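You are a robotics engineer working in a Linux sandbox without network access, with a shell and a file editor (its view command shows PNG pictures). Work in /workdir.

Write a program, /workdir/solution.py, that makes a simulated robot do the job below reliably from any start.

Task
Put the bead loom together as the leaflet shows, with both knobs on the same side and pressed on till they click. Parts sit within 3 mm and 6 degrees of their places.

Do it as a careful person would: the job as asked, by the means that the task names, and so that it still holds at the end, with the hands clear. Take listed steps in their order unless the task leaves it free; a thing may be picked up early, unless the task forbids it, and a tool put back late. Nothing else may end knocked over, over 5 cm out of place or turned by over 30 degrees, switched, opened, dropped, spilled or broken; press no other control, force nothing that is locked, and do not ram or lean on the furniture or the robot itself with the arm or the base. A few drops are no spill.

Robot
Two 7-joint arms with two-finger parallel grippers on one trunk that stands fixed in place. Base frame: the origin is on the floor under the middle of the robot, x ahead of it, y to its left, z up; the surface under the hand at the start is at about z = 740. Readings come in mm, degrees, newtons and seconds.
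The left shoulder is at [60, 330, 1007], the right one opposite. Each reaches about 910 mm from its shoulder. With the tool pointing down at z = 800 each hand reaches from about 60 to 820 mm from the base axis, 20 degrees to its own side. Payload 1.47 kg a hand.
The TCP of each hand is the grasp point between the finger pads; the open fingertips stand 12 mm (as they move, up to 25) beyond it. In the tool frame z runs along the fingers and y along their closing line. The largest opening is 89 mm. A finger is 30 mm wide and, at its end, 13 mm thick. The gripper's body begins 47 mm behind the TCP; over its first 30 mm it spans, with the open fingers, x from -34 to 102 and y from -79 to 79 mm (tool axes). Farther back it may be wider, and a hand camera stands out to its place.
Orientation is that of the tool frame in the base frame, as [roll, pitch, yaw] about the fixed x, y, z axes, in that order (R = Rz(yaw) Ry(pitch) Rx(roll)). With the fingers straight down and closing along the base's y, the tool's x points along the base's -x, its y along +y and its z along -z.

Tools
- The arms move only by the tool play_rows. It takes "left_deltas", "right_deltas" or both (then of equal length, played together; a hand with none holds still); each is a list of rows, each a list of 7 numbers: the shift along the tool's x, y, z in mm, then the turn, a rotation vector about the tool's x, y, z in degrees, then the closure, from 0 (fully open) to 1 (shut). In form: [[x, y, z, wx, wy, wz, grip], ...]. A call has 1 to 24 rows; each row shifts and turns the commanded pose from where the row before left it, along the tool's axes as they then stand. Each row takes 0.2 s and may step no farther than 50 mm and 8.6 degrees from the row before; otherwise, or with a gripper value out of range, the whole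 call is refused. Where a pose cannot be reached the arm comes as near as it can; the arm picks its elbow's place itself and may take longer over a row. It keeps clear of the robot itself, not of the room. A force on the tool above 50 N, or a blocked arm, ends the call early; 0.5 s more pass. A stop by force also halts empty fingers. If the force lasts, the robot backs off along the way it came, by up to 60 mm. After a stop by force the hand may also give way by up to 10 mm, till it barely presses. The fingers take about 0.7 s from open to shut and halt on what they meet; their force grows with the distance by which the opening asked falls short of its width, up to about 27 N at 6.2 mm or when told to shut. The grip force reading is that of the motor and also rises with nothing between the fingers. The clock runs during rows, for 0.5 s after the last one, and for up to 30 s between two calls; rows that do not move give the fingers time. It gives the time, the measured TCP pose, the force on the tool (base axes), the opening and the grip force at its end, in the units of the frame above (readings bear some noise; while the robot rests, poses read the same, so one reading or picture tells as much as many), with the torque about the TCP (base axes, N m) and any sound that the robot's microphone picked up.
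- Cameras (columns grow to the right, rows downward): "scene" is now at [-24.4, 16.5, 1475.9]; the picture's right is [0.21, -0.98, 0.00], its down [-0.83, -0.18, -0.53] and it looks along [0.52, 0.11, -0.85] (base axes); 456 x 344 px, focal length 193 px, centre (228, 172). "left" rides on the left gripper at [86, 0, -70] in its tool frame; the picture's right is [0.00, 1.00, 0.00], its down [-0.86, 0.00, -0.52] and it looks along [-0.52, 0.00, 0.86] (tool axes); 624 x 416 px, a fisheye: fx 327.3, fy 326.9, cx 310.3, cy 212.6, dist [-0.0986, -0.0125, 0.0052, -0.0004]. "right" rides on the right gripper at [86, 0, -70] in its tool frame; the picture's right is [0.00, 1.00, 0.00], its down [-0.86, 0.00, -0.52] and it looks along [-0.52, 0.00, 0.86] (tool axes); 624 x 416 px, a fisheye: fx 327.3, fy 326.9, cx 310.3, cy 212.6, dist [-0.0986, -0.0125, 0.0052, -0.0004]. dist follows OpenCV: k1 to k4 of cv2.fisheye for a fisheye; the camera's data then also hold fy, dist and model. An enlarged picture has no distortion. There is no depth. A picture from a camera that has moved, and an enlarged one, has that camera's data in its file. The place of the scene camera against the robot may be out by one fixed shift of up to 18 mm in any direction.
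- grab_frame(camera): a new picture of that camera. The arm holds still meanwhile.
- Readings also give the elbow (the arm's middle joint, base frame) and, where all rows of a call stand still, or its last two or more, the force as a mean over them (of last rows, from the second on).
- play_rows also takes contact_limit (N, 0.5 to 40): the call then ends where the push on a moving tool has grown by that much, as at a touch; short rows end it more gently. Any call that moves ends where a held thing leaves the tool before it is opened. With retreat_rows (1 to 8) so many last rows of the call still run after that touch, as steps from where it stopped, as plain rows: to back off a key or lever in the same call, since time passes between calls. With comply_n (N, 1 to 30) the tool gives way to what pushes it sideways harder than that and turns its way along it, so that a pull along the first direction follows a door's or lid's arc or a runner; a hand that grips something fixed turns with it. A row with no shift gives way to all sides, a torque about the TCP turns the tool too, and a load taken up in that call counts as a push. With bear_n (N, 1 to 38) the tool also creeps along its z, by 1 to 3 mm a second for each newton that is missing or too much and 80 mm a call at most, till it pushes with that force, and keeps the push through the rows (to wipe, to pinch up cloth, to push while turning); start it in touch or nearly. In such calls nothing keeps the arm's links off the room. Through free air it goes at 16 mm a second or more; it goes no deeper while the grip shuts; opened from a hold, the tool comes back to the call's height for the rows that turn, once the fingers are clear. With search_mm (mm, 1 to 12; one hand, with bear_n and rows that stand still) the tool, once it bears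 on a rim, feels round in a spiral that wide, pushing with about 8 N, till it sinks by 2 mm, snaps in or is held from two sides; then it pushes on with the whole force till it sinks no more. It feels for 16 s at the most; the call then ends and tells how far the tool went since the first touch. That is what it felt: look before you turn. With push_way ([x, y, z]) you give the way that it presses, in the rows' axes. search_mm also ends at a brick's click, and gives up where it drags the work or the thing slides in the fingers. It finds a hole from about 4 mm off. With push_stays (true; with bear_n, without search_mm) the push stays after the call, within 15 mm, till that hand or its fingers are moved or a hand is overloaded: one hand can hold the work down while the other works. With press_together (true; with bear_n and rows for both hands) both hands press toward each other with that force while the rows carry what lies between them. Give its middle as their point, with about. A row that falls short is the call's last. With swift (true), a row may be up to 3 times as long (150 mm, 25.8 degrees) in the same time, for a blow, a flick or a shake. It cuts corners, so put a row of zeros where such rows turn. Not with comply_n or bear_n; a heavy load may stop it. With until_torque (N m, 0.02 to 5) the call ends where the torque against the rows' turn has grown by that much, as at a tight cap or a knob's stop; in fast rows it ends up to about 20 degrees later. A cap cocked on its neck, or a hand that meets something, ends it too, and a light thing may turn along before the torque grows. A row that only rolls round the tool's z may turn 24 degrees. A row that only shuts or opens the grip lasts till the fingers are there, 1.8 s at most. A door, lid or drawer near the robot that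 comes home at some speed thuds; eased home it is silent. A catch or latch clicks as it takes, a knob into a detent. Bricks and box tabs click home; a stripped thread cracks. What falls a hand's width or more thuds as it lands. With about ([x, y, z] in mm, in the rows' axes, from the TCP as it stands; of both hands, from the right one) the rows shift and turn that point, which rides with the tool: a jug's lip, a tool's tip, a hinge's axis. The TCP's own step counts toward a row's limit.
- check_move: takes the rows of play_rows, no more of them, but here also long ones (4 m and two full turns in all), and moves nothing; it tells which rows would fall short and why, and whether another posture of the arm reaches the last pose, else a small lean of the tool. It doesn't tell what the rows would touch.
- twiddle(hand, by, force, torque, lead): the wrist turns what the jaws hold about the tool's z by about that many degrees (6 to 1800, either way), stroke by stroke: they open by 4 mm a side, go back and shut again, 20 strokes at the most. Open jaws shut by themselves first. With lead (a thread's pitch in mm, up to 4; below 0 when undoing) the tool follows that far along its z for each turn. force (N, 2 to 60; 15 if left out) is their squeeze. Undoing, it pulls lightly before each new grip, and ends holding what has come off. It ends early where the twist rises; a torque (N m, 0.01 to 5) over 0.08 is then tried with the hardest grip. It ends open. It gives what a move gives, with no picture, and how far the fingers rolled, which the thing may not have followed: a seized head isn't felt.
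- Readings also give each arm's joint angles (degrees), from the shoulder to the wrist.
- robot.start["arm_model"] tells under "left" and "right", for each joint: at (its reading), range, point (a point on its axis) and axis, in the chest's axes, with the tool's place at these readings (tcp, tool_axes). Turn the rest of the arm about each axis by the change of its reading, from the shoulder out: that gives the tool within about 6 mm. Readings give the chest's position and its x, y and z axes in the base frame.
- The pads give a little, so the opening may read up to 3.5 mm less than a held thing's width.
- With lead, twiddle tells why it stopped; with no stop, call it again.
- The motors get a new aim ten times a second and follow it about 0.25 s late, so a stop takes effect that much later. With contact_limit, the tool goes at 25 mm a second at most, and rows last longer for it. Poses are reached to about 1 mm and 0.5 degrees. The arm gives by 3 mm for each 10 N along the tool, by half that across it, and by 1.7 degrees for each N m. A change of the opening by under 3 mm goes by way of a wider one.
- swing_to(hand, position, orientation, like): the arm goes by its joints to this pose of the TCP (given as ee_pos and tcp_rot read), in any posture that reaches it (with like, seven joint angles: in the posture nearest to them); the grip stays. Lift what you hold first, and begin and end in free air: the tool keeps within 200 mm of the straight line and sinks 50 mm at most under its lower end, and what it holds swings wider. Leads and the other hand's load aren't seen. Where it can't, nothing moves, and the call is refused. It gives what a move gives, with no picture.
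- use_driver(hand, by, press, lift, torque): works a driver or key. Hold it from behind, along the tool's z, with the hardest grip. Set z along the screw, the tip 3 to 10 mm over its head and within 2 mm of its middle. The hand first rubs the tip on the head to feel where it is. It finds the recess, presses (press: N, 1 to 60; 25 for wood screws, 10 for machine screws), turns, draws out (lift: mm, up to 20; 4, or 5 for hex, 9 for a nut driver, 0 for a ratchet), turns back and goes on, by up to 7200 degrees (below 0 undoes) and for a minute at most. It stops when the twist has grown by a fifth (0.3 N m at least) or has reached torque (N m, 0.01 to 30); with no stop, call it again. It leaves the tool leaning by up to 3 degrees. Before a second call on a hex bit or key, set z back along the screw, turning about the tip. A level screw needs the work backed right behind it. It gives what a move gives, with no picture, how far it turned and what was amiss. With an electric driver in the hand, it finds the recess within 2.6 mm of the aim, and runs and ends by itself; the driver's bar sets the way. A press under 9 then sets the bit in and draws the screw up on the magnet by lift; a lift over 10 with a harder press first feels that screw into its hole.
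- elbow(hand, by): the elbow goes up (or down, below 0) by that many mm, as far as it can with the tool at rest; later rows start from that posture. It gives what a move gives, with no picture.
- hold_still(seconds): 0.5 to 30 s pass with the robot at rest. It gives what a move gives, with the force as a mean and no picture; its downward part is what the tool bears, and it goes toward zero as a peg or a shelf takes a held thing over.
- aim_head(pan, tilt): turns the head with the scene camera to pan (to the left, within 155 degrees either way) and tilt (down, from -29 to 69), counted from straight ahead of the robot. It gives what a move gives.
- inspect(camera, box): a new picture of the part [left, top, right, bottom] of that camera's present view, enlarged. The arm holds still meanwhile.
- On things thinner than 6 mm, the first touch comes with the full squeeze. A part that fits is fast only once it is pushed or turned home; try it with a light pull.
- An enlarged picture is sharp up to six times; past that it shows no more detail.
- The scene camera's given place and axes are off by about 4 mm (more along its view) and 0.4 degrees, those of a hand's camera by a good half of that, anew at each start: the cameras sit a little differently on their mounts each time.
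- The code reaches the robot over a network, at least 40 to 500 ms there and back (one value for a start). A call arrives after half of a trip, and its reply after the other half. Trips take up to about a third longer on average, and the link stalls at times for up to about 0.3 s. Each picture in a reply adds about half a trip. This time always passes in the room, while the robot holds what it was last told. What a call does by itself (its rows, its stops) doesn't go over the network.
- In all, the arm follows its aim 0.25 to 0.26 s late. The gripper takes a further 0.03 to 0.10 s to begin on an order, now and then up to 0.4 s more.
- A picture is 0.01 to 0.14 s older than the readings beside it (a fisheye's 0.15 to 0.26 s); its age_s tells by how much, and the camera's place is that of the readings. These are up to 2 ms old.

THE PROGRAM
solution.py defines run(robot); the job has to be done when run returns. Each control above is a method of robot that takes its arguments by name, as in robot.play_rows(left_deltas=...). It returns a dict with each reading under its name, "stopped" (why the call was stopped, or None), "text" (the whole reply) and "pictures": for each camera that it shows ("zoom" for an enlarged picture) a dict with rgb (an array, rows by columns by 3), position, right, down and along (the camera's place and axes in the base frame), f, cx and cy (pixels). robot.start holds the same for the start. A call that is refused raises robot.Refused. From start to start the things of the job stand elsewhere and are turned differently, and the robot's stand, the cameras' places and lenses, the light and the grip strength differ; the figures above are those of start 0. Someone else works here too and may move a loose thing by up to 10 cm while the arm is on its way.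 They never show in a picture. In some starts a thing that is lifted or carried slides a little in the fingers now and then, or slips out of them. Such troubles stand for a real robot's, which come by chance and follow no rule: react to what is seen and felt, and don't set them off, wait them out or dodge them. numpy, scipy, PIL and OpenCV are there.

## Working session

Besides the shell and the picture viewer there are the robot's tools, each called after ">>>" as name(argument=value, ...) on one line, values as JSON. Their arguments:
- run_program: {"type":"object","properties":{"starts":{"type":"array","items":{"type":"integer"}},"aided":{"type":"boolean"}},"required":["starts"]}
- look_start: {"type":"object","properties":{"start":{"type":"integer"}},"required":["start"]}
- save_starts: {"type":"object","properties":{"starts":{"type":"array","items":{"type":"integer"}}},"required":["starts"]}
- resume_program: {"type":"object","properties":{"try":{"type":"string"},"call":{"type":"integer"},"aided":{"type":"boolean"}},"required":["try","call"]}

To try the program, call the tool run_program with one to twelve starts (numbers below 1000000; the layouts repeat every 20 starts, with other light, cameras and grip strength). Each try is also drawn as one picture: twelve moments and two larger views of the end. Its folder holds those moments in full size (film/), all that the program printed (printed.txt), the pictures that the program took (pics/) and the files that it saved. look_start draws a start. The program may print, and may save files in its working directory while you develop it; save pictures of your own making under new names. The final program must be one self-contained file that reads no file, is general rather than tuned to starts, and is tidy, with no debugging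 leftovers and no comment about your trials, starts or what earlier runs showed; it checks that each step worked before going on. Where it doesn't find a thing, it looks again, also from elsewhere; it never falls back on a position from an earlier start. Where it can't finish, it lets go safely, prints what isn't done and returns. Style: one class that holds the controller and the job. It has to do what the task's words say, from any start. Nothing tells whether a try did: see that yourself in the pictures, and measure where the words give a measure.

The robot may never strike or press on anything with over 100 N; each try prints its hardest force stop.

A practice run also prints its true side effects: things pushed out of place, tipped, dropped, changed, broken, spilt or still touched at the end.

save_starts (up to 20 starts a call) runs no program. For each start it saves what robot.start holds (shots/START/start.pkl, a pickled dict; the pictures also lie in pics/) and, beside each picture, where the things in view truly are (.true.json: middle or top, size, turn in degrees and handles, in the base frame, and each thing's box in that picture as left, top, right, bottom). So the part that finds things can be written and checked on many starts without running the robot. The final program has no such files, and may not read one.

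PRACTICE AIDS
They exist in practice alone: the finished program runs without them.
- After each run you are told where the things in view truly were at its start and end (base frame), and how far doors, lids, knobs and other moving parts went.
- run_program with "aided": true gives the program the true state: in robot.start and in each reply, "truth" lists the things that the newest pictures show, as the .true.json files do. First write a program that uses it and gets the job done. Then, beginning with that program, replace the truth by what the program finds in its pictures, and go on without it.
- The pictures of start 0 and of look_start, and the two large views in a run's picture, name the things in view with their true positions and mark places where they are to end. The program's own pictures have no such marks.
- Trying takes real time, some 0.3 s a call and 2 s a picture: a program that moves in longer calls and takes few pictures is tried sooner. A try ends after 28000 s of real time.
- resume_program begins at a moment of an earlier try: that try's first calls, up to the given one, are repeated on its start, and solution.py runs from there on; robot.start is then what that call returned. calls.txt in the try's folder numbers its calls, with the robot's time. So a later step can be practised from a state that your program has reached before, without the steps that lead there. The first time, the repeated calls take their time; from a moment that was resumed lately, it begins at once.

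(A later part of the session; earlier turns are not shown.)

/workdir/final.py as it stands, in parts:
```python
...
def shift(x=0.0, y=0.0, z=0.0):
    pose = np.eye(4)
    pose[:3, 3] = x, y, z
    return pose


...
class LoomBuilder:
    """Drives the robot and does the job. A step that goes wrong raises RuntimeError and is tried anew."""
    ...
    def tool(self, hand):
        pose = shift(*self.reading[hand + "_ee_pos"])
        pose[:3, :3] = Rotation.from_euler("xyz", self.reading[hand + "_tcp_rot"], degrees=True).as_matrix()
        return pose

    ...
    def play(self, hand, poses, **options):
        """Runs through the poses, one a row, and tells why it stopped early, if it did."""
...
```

```bash
cd /workdir; f=runs/015_start2/trace.txt; grep "< insert\|> fill\|!\|REFUSED\|check:" $f | cut -c1-150 | sed 's/  */ /g'; echo; awk '$1>=98 && $1<=101' $f | grep "\. \|check_hold" | cut -c1-220| sed 's/  */ /g'
```

```text
 62 149.8 28 > fill slot:pot<0.0 0.0 6.0|0.0 0.0 0.0>
 80 190.5 37 < insert True 
 83 193.4 38 > fill slot:side<0.0 38.0 14.0|0.0 0.0 0.0>
100 237.6 57 < insert False 
105 243.3 58 < insert False 
110 248.8 59 < insert False 
115 255.5 59 < insert True 
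118 258.3 60 > fill slot:side<0.0 -38.0 14.0|0.0 0.0 0.0>
135 294.1 71 < insert True 
138 296.8 72 > fill slot:roller<119.5 0.0 50.8|0.0 0.0 90.0>
159 348.4 85 < insert True 
162 351.6 85 > fill slot:roller<-119.5 0.0 50.8|0.0 0.0 90.0>
181 390.2 90 < insert True 
184 393.0 91 > fill slot:knob<45.5 0.0 0.0|-0.0 90.0 0.0>
229 465.3 100 < insert True 
234 471.0 101 > fill slot:knob<45.5 0.0 0.0|-0.0 90.0 0.0>
280 569.8 125 < insert True 
285 575.4 126 > fill slot:comb<90.3 0.0 58.0|0.0 0.0 90.0>
307 625.7 135 < insert True 
310 628.5 136 > fill slot:comb<-90.3 0.0 58.0|0.0 0.0 90.0>
327 658.9 141 < insert False 
332 665.2 141 < insert False 
337 672.9 142 < insert False 
342 681.8 143 < insert True 

 98 233.0 57 . play_ left 2 [416.8 71. 816.5] [-179.9 -1.2 -100. ] F [0.5 0.9 0.5] w 11.9 q [138, -46, -98, 130, -57, 58, -25] 
 99 235.1 57 . swing left 0 [418.3 72. 813.1] [-179.8 -1.2 -100. ] F [ 0.2 0.7 -1.2] w 11.9 q [138, -47, -98, 130, -57, 57, -25] 
100 236.0 57 . play_ left 9 {'contact_limit': 4} [418.3 71.9 809. ] [-179.9 -1.1 -100. ] F [ 0.6 0.5 -1.5] w 11.9 q [139, -47, -99, 130, -58, 57, -24] STOP stopped in row 5 (left hand): the force on the too
101 237.6 57 . play_ left 3 [417.8 71.8 820.6] [ 179.7 -1.2 -100. ] F [ 0.6 0. -1.4] w 11.9 q [137, -46, -97, 130, -56, 58, -26] 
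101 238.9 57 > check_hold left board<367.7 3.4 740.1|-0.0 0.0 -99.8>
```

```bash
cd /workdir; cat > dev/tv.sh <<'EOF'
#!/bin/bash
# tv.sh RUN FROM TO [pattern]
f=$(ls -d /workdir/runs/$1*|head -1)/trace.txt
awk -v a=$2 -v b=$3 '$1>=a && $1<=b' $f | grep -e "${4:-.}" | sed 's/  */ /g; s/^ *\([0-9]*\) [0-9.]* [0-9]* /\1 /; s/play_ //; s/ q \[[^]]*\]//; s/stopped in //; s/\[ /[/g; s/ \]/]/g' | cut -c1-${W:-200}
EOF
chmod +x dev/tv.sh; dev/tv.sh 015 98 116 "swing\|contact_limit"; echo; dev/tv.sh 015 205 234 "\. \|< check_hold\|< measure" ; echo;  dev/tv.sh 015 324 343 "swing\|contact_limit\|< check_h"
```

```text
99 . swing left 0 [418.3 72. 813.1] [-179.8 -1.2 -100.] F [0.2 0.7 -1.2] w 11.9 
100 . left 9 {'contact_limit': 4} [418.3 71.9 809.] [-179.9 -1.1 -100.] F [0.6 0.5 -1.5] w 11.9 STOP row 5 (left hand): the force on the tool changed by as much as was asked; the commanded pose now li
104 . swing left 0 [418.9 71.1 812.4] [180. -1.1 -99.9] F [0.7 0.3 -0.7] w 11.9 
105 . left 9 {'contact_limit': 4} [417.7 71.4 809.4] [-179.9 -1. -99.9] F [0.8 0.1 -1.] w 11.9 STOP row 4 (left hand): the force on the tool changed by as much as was asked; the commanded pose now lie
109 . swing left 0 [418.3 70.8 811.6] [-179.8 -1.3 -99.9] F [0. 0. -1.3] w 11.9 
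110 . left 9 {'contact_limit': 4} [418.3 71.4 809.7] [-179.8 -1.4 -99.9] F [-0.7 0.1 -0.2] w 11.9 STOP row 4 (left hand): the force on the tool changed by as much as was asked; the commanded pose now 
114 . swing left 0 [418.5 73.3 812.] [179.8 -1.8 -99.9] F [0. -1.2 -0.6] w 11.9 
115 . left 9 {'contact_limit': 4} [418.7 72.1 802.4] [179.8 -1.7 -99.9] F [-0.1 0.1 0.7] w 11.9 STOP row 9 (left hand): the force on the tool changed by as much as was asked; the commanded pose now li

205 . left 13 {'contact_limit': 5} [344.2 -117.7 797.8] [179.5 -14. -10.] F [-0.2 -0.1 -0.6] w 34.8 
206 < measure True roller<347.6 -114.2 790.5|165.0 0.9 -9.9>err[0.5 -0.2 -0.6] yaw 80.0/-9.9 tilt 90
207 . swing left 0 [346.5 -113.6 795.4] [179.9 -13.9 -10.2] F [0.4 0.2 0.3] w 34.8 
208 . left 1 [346.5 -113.6 795.3] [179.9 -13.9 -10.2] F [-0.2 0.5 1.2] w 21.5 
209 < measure True board<367.5 3.6 740.1|-0.0 -0.0 -99.6>err[-0.5 0.6 0.1] yaw -100.0/-99.6 tilt 0
209 < measure True roller<347.4 -113.6 790.5|165.1 0.9 -10.1>err[0.3 0.3 -0.6] yaw 80.0/-10.1 tilt 90
210 < check_hold view#46 <-15.1 0.2 25.1|-165.5 43.1 -159.3>err[0.7 -0.8 -0.4] yaw -102.0/76.0 tilt 91
211 . right 3 [438.4 -129.7 796.2] [-179.9 45.9 -10.4] F [0.7 0.5 0.6] w 31.6 
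212 . swing right 0 [435. -128.9 796.2] [-179.9 45.9 -9.9] F [-0.2 -0.9 -0.2] w 31.6 
213 . right 12 {'contact_limit': 4} [420.4 -126.8 797.7] [-179.9 45.5 -10.] F [3.8 -2. -0.7] w 31.6 heard: snap
214 . right 1 [420.3 -126.8 797.6] [-179.9 45.5 -10.] F [3.9 -2. 0.4] w 31.6 
215 . right 1 [419.6 -127. 797.6] [-179.8 45.5 -10.] F [5.2 -1.6 1.4] w 31.6 
216 . right 1 [419.5 -126.9 797.6] [-179.9 45.5 -10.] F [5.6 -3.3 0.5] w 31.6 
217 . right 1 [418.9 -127. 797.6] [-179.9 45.5 -10.2] F [7.6 -2.8 1.2] w 31.6 
218 . right 1 [418.6 -127.1 797.7] [-179.8 45.4 -10.] F [9.1 -2.2 2.] w 31.6 
219 . right 1 [418.4 -127. 797.7] [-179.8 45.4 -10.] F [9.4 -4.1 1.4] w 31.6 
220 . right 1 [417.5 -127.3 798.1] [-179.9 45.2 -10.1] F [9.7 -4. 0.8] w 31.6 
221 . right 1 [417.1 -127.6 798.2] [-179.9 45.2 -10.2] F [9.6 -4.3 -0.9] w 31.6 
222 . right 1 [416.9 -127.6 798.2] [-179.9 45.1 -10.2] F [11.1 -3.1 -1.5] w 31.6 
223 . right 1 [416.2 -127.5 798.4] [-179.9 45.1 -10.3] F [12.2 -4.4 -1.9] w 31.6 
224 . right 1 [415.8 -127.5 798.4] [-179.9 45.1 -10.3] F [12.6 -4.3 -1.1] w 31.6 
225 . right 1 [415.1 -128. 798.4] [-179.9 45. -10.4] F [13.4 -4.1 -2.2] w 31.6 
226 . right 1 [414.8 -128.2 798.5] [-179.9 45. -10.4] F [15.2 -3.7 -2.5] w 31.6 
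227 . right 1 [414.4 -127.7 798.3] [-179.9 44.9 -10.5] F [15.3 -5.6 -1.9] w 31.6 
228 . right 1 [414.1 -127.7 798.5] [-180. 44.8 -10.5] F [15.7 -5.1 -3.3] w 31.6 
229 . right 1 [413.4 -128. 798.6] [-179.9 44.7 -10.6] F [17.5 -5.2 -3.6] w 31.6 
230 . right 1 [409.1 -125.6 797.2] [179.9 45.1 -10.9] F [10.3 -1.8 -4.5] w 45.5 
231 . right 5 [434.3 -128.8 828.6] [180. 45.9 -10.1] F [0.4 -0.1 -0.5] w 44.8 
232 . left 1 [346.7 -113.8 795.9] [-179.9 -14.1 -10.] F [-1. 0. 0.4] w 35.3 
233 . left 5 [335. -112.1 839.6] [-179.9 -14.1 -10.1] F [-0.3 0.5 -0.1] w 35.3 
234 < measure True board<365.3 3.2 740.1|-0.0 -0.0 -98.4>err[1.3 -0.8 0.1] yaw -98.0/-98.4 tilt 0
234 < measure True knob<391.7 -121.9 791.2|90.4 -75.1 80.1>err[-1.4 -0.4 0.2] yaw -99.0/80.1 tilt 90

324 < check_hold view#64 <-5.4 -0.4 37.4|179.9 0.5 -180.0>err[-0.2 1. -1.6] yaw 81.0/170.9 tilt 0
326 . swing left 0 [379.1 91.4 857.6] [179.9 -0.7 -9.6] F [0.1 -0.2 0.3] w 11.9 
327 . left 16 {'contact_limit': 4} [380.1 91.2 841.7] [179.9 -0.7 -9.6] F [-0.7 -0.3 0.4] w 11.9 STOP row 13 (left hand): the force on the tool changed by as much as was asked; the commanded pose now 
329 < check_hold view#65 <-5.3 -0.3 37.5|179.9 0.5 179.9>err[-1.1 0.3 -1.2] yaw 80.0/170.5 tilt 0
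331 . swing left 0 [380.8 89.9 857.8] [179.8 -0.2 -9.6] F [0.1 0.9 0.2] w 11.9 
332 . left 16 {'contact_limit': 4} [380.6 89.4 854.] [179.9 -0.5 -9.9] F [0.8 0.3 0.2] w 11.9 STOP row 5 (left hand): the force on the tool changed by as much as was asked; the commanded pose now lies
334 < check_hold view#66 <-5.4 -0.1 37.9|179.9 0.7 179.9>err[-1.1 -0.1 -1.6] yaw 80.0/170.2 tilt 1
336 . swing left 0 [380.9 91.5 857.7] [179.9 -0.5 -9.9] F [-0.7 -0.2 -0.1] w 11.9 
337 . left 16 {'contact_limit': 4} [380.9 91.1 841.8] [179.9 -0.5 -9.9] F [0.7 -0.6 -0.2] w 11.9 STOP row 12 (left hand): the force on the tool changed by as much as was asked; the commanded pose now 
339 < check_hold view#67 <-5.3 -0.2 37.7|179.9 0.7 179.7>err[-0.8 0. -2.2] yaw 81.0/170.8 tilt 1
341 . swing left 0 [378.4 91. 858.2] [179.8 -0.6 -10.] F [0.2 0. -0.1] w 11.9 
342 . left 16 {'contact_limit': 4} [378.6 90.8 834.5] [179.8 -0.5 -9.9] F [0. 1.3 -0.1] w 11.9 STOP row 16 (left hand): the force on the tool changed by as much as was asked; the commanded pose now li
```

```bash
cd /workdir; dev/tv.sh 015 259 268 "\. \|< check_hold\|< measure"; grep -h "STOP" runs/015_start2/trace.txt | head -1 | cut -c150-600; ls runs/015_start2/pics | head -5; cat runs/015_start2/printed.txt | tail -3; du -sh runs/015_start2; df -h /workdir | tail -1; ls -la --time-style=full-iso runs/015_start2/solution.py runs/015_start2/film.png solution.py
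```

```text
259 . left 13 {'contact_limit': 5} [386.2 114.9 803.1] [150. -0.9 172.1] F [-0.3 0. 0.6] w 35.3 
260 < measure True roller<382.9 121.8 790.5|-0.0 0.8 -8.0>err[2.8 0.9 -0.6] yaw 82.0/-8.0 tilt 90
261 . swing left 0 [387.5 113.8 804.1] [149.9 -0.8 172.1] F [0.5 0.3 0.1] w 35.3 
262 . left 1 [387.1 113.8 803.6] [150. -0.9 172.] F [-0.2 -1.2 1.] w 21.5 
263 < measure True board<363.4 3.8 740.1|-0.0 -0.0 -98.5>err[-0.6 -0.2 0.1] yaw -98.0/-98.5 tilt 0
263 < measure True roller<383.6 122.7 790.5|-0.0 0.8 -8.1>err[2.5 0.8 -0.5] yaw 81.0/-8.1 tilt 90
264 < check_hold view#54 <-16.9 0.6 26.0|-131.0 23.5 -109.3>err[-0.8 -0.4 -1.4] yaw 97.0/81.2 tilt 96
265 . right 2 [476.7 105.4 798.5] [-143.8 32.2 12.4] F [0.6 0.1 0.5] w 31.6 
266 . swing right 0 [471.4 105. 798.7] [-143.8 32.2 12.4] F [1.3 0.5 -0.2] w 31.6 
267 . right 12 {'contact_limit': 4} [457.6 106.6 798.8] [-144. 32.1 12.2] F [2.7 -3.2 -2.1] w 31.6 
268 . right 1 [456.9 106.6 798.8] [-144. 32.1 12.2] F [1.9 -1.7 -1.3] w 31.6 
0, -41, 42, 80] STOP stopped in row 8 (left hand): the force on the tool changed by as much as was asked; the commanded pose now lies on the row's line, as far along as the tool got
000_left.json
000_left.png
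000_right.json
000_right.png
000_scene.json
solution.py:1194: UserWarning: Gimbal lock detected. Setting third angle to zero since it is not possible to uniquely determine all angles.
  if not quiet: tr('>',name,*[fp(x) for x in a],*['%s=%s'%(x,fp(y)) for x,y in k.items()])
clock 691.7 cpu 144 calls 347
135M	runs/015_start2
/dev/vda        252G  1.9G   80G   3% /
-rw-r--r-- 1 agent agent 1393453 1970-01-01 00:00:00.000000000 +0000 runs/015_start2/film.png
-rw-r--r-- 1 agent agent   62551 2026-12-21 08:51:38.391811476 +0000 runs/015_start2/solution.py
-rw-r--r-- 1 agent agent   62551 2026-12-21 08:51:13.219996736 +0000 solution.py
```

```bash
cd /workdir; dev/tv.sh 015 268 282 "\. " | cut -c1-130
```

```text
268 . right 1 [456.9 106.6 798.8] [-144. 32.1 12.2] F [1.9 -1.7 -1.3] w 31.6 
269 . right 1 [455.5 106.3 799.] [-144. 32. 12.1] F [2.8 -1.4 -1.9] w 31.6 
270 . right 1 [455.1 106.6 798.7] [-144. 32. 12.1] F [3.9 -1.8 -0.5] w 31.6 
271 . right 1 [454.1 106.7 799.] [-144.1 31.9 12.] F [4.6 -2.2 -0.9] w 31.6 
272 . right 1 [453.2 106.4 798.8] [-144.1 31.9 11.9] F [5.4 -1.2 -2.2] w 31.6 
273 . right 1 [452.9 106.3 798.9] [-144.1 31.9 11.9] F [5.6 -1.2 -0.8] w 31.6 
274 . right 1 [452.4 106.7 798.8] [-144.1 31.8 11.8] F [6. -2.8 -1.1] w 31.6 
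275 . right 1 [452.2 106.7 798.9] [-144.1 31.8 11.8] F [5.3 -2. -1.7] w 31.6 
276 . right 1 [451.6 106.8 799.2] [-144.2 31.7 11.7] F [7.2 -2.4 -1.] w 31.6 
277 . right 1 [451.5 106.8 799.2] [-144.1 31.7 11.7] F [7.4 -1.9 -1.2] w 31.6 
278 . right 1 [450.8 106.3 799.2] [-144.1 31.5 11.5] F [10. -1.5 -1.8] w 31.6 
279 . right 1 [450.6 106.3 799.2] [-144.2 31.5 11.5] F [9.4 -3.2 -1.6] w 31.6 
280 . right 1 [450.3 106.2 799.4] [-144.2 31.4 11.4] F [10.7 -2.9 -1.7] w 31.6 
281 . right 1 [446.4 109.6 800.1] [-144. 31.7 12.1] F [6.5 1.3 -0.2] w 44.4 
282 . right 5 [466.1 88.3 828.9] [-144. 32.2 12.3] F [0.6 0.2 -0.1] w 44.4 
```

```bash
cd /workdir; cat > dev/x1.py <<'EOF'
def run(robot):
    b=LoomBuilder(robot); b.asked={'left':0,'right':0}
    way=-np.array([np.cos(np.radians(-9.9)),np.sin(np.radians(-9.9)),0]); p0=b.tool('right')[:3,3]; l0=b.tool('left')[:3,3]
    def show(tag):
        r=b.reading; T={}
        for t in r.get('truth') or []:
            if t['name'] in('roller knob','warp roller','loom board') and (t['centre'][2]>780 and t['centre'][1]<-50 or t['name']=='loom board'): T[t['name'][-4:]]=t['centre'][0]
        print(tag,'%.2f'%((b.tool('right')[:3,3]-p0)@way),'L%.2f'%((b.tool('left')[:3,3]-l0)@way),'F%.1f'%(-np.array(r['right_wrist_force'])@way),'FL%.1f'%(np.array(r['left_wrist_force'])@way),T,[l for l in r['text'].splitlines() if 'heard' in l])
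    for k in range(22):
        g=shift(*way*(3 if k<2 else 0.8))@b.aim['right']
        b.play('right',[g]*4); show(k)
    print(b.reading['text'][-700:])
    for k in range(8):
        g=shift(*way*-1.5)@b.aim['right']
        b.play('right',[g]*4); show(k)
EOF
cat final.py dev/x1.py > solution.py
```

```text
(no output)
```

>>> resume_program(try="015_start2", call=212, aided=true)

```text
start 2: the program ran to its end; ended at 486 s after 30 calls; force stops 0; side effects: bl roller1 is still touched; picture: runs/016_start2/film.png
truly, at the start (base frame, mm): loom board middle [367.0, 3.0, 747.0], turned -100.0 degrees; loom side middle [524.0, 18.0, 778.0], turned -84.0 degrees; warp roller middle [532.0, -237.0, 761.0], turned -88.0 degrees; warp comb middle [462.0, 240.0, 755.0], turned 0.0 degrees; loom side middle [583.0, 24.0, 778.0], turned -84.0 degrees; warp roller middle [535.0, -297.0, 761.0], turned -88.0 degrees; warp comb middle [521.0, 259.0, 755.0], turned -3.0 degrees; sealed bead pot middle [502.0, 381.0, 757.0], turned 7.0 degrees; roller knob middle [427.0, -188.0, 749.0], turned 52.0 degrees; roller knob middle [319.0, -215.0, 749.0], turned 125.0 degrees; roller cradle middle [539.0, -266.0, 751.0], turned -88.0 degrees; side rest middle [553.0, 21.0, 752.0], turned -84.0 degrees; loom leaflet middle [733.0, 92.0, 873.0], turned -91.0 degrees
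truly, at the end (base frame, mm): loom board middle [365.0, 2.0, 747.0], turned -101.0 degrees; loom side middle [327.0, 9.0, 781.0], turned -101.0 degrees; warp roller middle [392.0, 118.0, 791.0], turned 79.0 degrees; warp comb middle [462.0, 240.0, 755.0], turned 0.0 degrees; loom side middle [402.0, -5.0, 781.0], turned -101.0 degrees; warp roller middle [349.0, -116.0, 792.0], turned 80.0 degrees; warp comb middle [521.0, 259.0, 755.0], turned -3.0 degrees; sealed bead pot middle [365.0, 2.0, 761.0], turned 57.0 degrees; roller knob middle [387.0, -254.0, 749.0], turned 54.0 degrees; roller knob middle [319.0, -215.0, 749.0], turned 125.0 degrees; roller cradle middle [539.0, -267.0, 751.0], turned -88.0 degrees; side rest middle [553.0, 21.0, 752.0], turned -84.0 degrees; loom leaflet middle [733.0, 92.0, 873.0], turned -91.0 degrees
0 3.17 L0.20 F1.1 FL0.5 {'oard': 367.0, 'ller': 353.0} []
1 5.21 L2.03 F4.7 FL4.1 {'oard': 367.0, 'ller': 351.0} []
2 5.21 L2.03 F4.5 FL3.4 {'oard': 367.0, 'ller': 351.0} []
3 5.65 L2.36 F4.3 FL6.2 {'oard': 367.0, 'ller': 351.0} []
4 5.85 L2.68 F6.5 FL6.4 {'oard': 367.0, 'ller': 351.0} []
5 5.97 L2.68 F6.2 FL5.5 {'oard': 367.0, 'ller': 351.0} []
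6 6.65 L3.30 F7.5 FL7.4 {'oard': 367.0, 'ller': 350.0} []
7 6.99 L3.58 F9.2 FL7.8 {'oard': 367.0, 'ller': 349.0} []
8 6.99 L3.66 F8.8 FL7.8 {'oard': 367.0, 'ller': 349.0} []
9 8.01 L4.50 F8.5 FL8.6 {'oard': 367.0, 'ller': 349.0} []
10 8.36 L4.83 F9.1 FL9.9 {'oard': 367.0, 'ller': 348.0} []
11 8.36 L4.83 F10.2 FL9.8 {'oard': 367.0, 'ller': 348.0} []
12 8.93 L5.53 F11.1 FL10.0 {'oard': 367.0, 'ller': 348.0} []
13 9.11 L5.73 F12.0 FL10.8 {'oard': 367.0, 'ller': 348.0} []
14 9.79 L6.29 F13.1 FL12.3 {'oard': 366.0, 'ller': 347.0} []
15 9.92 L6.42 F14.2 FL11.9 {'oard': 366.0, 'ller': 347.0} []
16 10.45 L6.90 F14.1 FL12.8 {'oard': 366.0, 'ller': 346.0} []
17 10.81 L7.27 F15.4 FL12.9 {'oard': 366.0, 'ller': 346.0} []
18 10.89 L7.37 F14.4 FL13.8 {'oard': 365.0, 'ller': 346.0} []
19 10.89 L7.37 F14.9 FL13.8 {'oard': 365.0, 'ller': 346.0} []
20 11.72 L7.86 F17.1 FL15.4 {'oard': 365.0, 'ller': 345.0} []
21 11.71 L7.86 F16.5 FL16.1 {'oard': 365.0, 'ller': 345.0} []
_ft_torque: [-0.01, -0.1, 0.04]
left_grip_width: 21.8
left_finger_force: 27.7
left_joint angles: [97.4, 25.5, -36.7, 124.5, 7.6, 26.4, 47.7]
left_elbow: [70.0, 163.7, 1249.9]
right_ee_pos: [423.5, -129.4, 797.4]
right_tcp_rot: [179.9, 44.7, -10.8]
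right_wrist_force: [15.8, -5.4, -0.1]
right_mean force: [16.37, -4.57, 0.03]
right_ft_torque: [-0.01, -0.23, 0.03]
right_grip_width: 0.1
right_finger_force: 21.8
right_joint angles: [9.6, 35.2, 9.5, 101.7, 15.2, 83.7, 22.9]
right_elbow: [266.6, -285.3, 1215.9]
right joints allow a turn about the tool's z of: [180.0, -260.0]
chest position: [0.1, 0.0, 1007.1]
chest axes: [[1.0, 0.0, 0.0], [0.0, 1.0, 0.0], [0.0, 0.0, 1.0]]
head pan, tilt: [3.3, 57.2]
0 11.57 L7.73 F15.0 FL15.9 {'oard': 365.0, 'ller': 345.0} []
1 10.92 L7.20 F15.0 FL13.9 {'oard': 365.0, 'ller': 346.0} []
2 10.72 L6.89 F13.7 FL14.1 {'oard': 365.0, 'ller': 346.0} []
3 10.10 L6.27 F12.7 FL12.3 {'oard': 365.0, 'ller': 347.0} []
4 9.57 L5.84 F11.0 FL11.2 {'oard': 365.0, 'ller': 347.0} []
5 8.72 L5.38 F10.3 FL9.5 {'oard': 365.0, 'ller': 348.0} []
6 8.14 L4.87 F7.8 FL8.8 {'oard': 365.0, 'ller': 348.0} []
7 7.41 L3.99 F7.4 FL6.8 {'oard': 365.0, 'ller': 349.0} []
```

```bash
cd /workdir; dev/tv.sh 015 184 204 "\. \|< check_hold\|< measure\|> grasp" | cut -c1-170; head -c 600 runs/016_start2/calls.txt | head -5; sed -n '186,194p' runs/015_start2/calls.txt;  sed -n '186,194p' runs/016_start2/calls.txt; wc -l runs/01[56]_start2/calls.txt
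```

```text
184 < measure True board<367.5 2.6 740.1|-0.0 -0.0 -100.0>err[-0.5 -0.4 0.1] yaw -100.0/-100.0 tilt 0
184 < measure True roller<389.8 120.6 790.4|-0.0 0.9 -10.5>err[1.7 0.5 -0.7] yaw 80.0/-10.5 tilt 90
184 > grasp right knob<428.1 -188.2 740.1|-0.0 -0.0 -94.9> <429.1 -194.0 769.6|-180.0 -45.0 100.1> 32
185 . right 1 [389.5 119.1 853.7] [-179.9 0.1 170.2] F [-0.1 -0.3 -0.5] w 44.2 
187 . right 24 [435.2 -226.1 802.1] [-180. -45.2 100.1] F [0. -0.8 0.4] w 44.2 
188 < measure True knob<428.2 -188.4 740.1|-0.0 0.0 -95.2>err[1.2 -0.4 0.1] yaw 52.0/-95.2 tilt 0
189 . right 1 [433.9 -221.6 796.7] [-180. -45.2 100.1] F [-0.7 -0.2 0.5] w 44.2 
190 . right 13 {'contact_limit': 5} [429.2 -193.7 769.] [-180. -45.2 100.1] F [-0.1 -0.8 0.] w 44.2 
191 < measure True knob<428.4 -188.9 740.1|-0.0 0.0 -95.2>err[1.4 -0.9 0.1] yaw 52.0/-95.2 tilt 0
192 . swing right 0 [429.2 -195.2 769.] [-180. -45.2 100.1] F [-0.8 0.5 -0.5] w 44.2 
193 . right 1 [429.2 -195.2 769.1] [179.9 -45.2 100.1] F [0.1 0. -0.6] w 31.6 
194 . right 2 [429.1 -193.8 781.1] [179.9 -45.1 100.1] F [-1. 0.3 -0.6] w 31.6 
195 < check_hold view#42 <-16.1 0.7 24.8|-165.4 43.1 -159.4>err[0.7 -0.6 0.2] yaw 52.0/-94.8 tilt 0
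197 . right 24 [442.1 -152.7 829.2] [-179.9 16.5 25.5] F [-0.3 -0.9 0.8] w 31.6 
198 . right 14 [449. -132.2 795.4] [-179.9 45.9 -10.5] F [-0.3 1.1 -0.6] w 31.6 
198 > grasp left roller<349.0 -114.4 790.6|165.0 0.9 -10.3> <347.8 -114.1 795.7|-180.0 -14.1 -10.4> 22
199 . left 1 [400.5 458.9 1016.3] [179.5 0. -0.3] F [0. -0.3 -0.1] w 34.8 
201 . left 24 [351.3 33. 885.2] [179.7 -10.5 -8.1] F [-0.4 -0.8 -0.1] w 34.8 
202 . left 11 [335.2 -113.4 839.7] [179.5 -14.1 -10.6] F [0. -1.2 0.1] w 34.8 
203 < measure True roller<347.8 -114.2 790.6|165.0 0.9 -10.0>err[0.7 -0.3 -0.5] yaw 80.0/-10.0 tilt 90
204 . left 1 [335.3 -115. 833.5] [179.4 -14.1 -10.] F [0.3 -0.4 0.2] w 34.8 
1 0.8 s play_rows
2 2.5 s play_rows
3 3.4 s play_rows
4 3.6 s check_move
5 9.2 s play_rows
186 398.6 s check_move
187 404.2 s play_rows
188 404.4 s inspect
189 406.1 s play_rows
190 409.5 s play_rows
191 409.7 s inspect
192 411.3 s swing_to
193 412.4 s play_rows
194 413.5 s play_rows
186 391.6 s check_move
187 397.1 s play_rows
188 397.2 s inspect
189 399.0 s play_rows
190 402.3 s play_rows
191 402.6 s inspect
192 404.2 s swing_to
193 405.5 s play_rows
194 406.6 s play_rows
  347 runs/015_start2/calls.txt
  242 runs/016_start2/calls.txt
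  589 total
```

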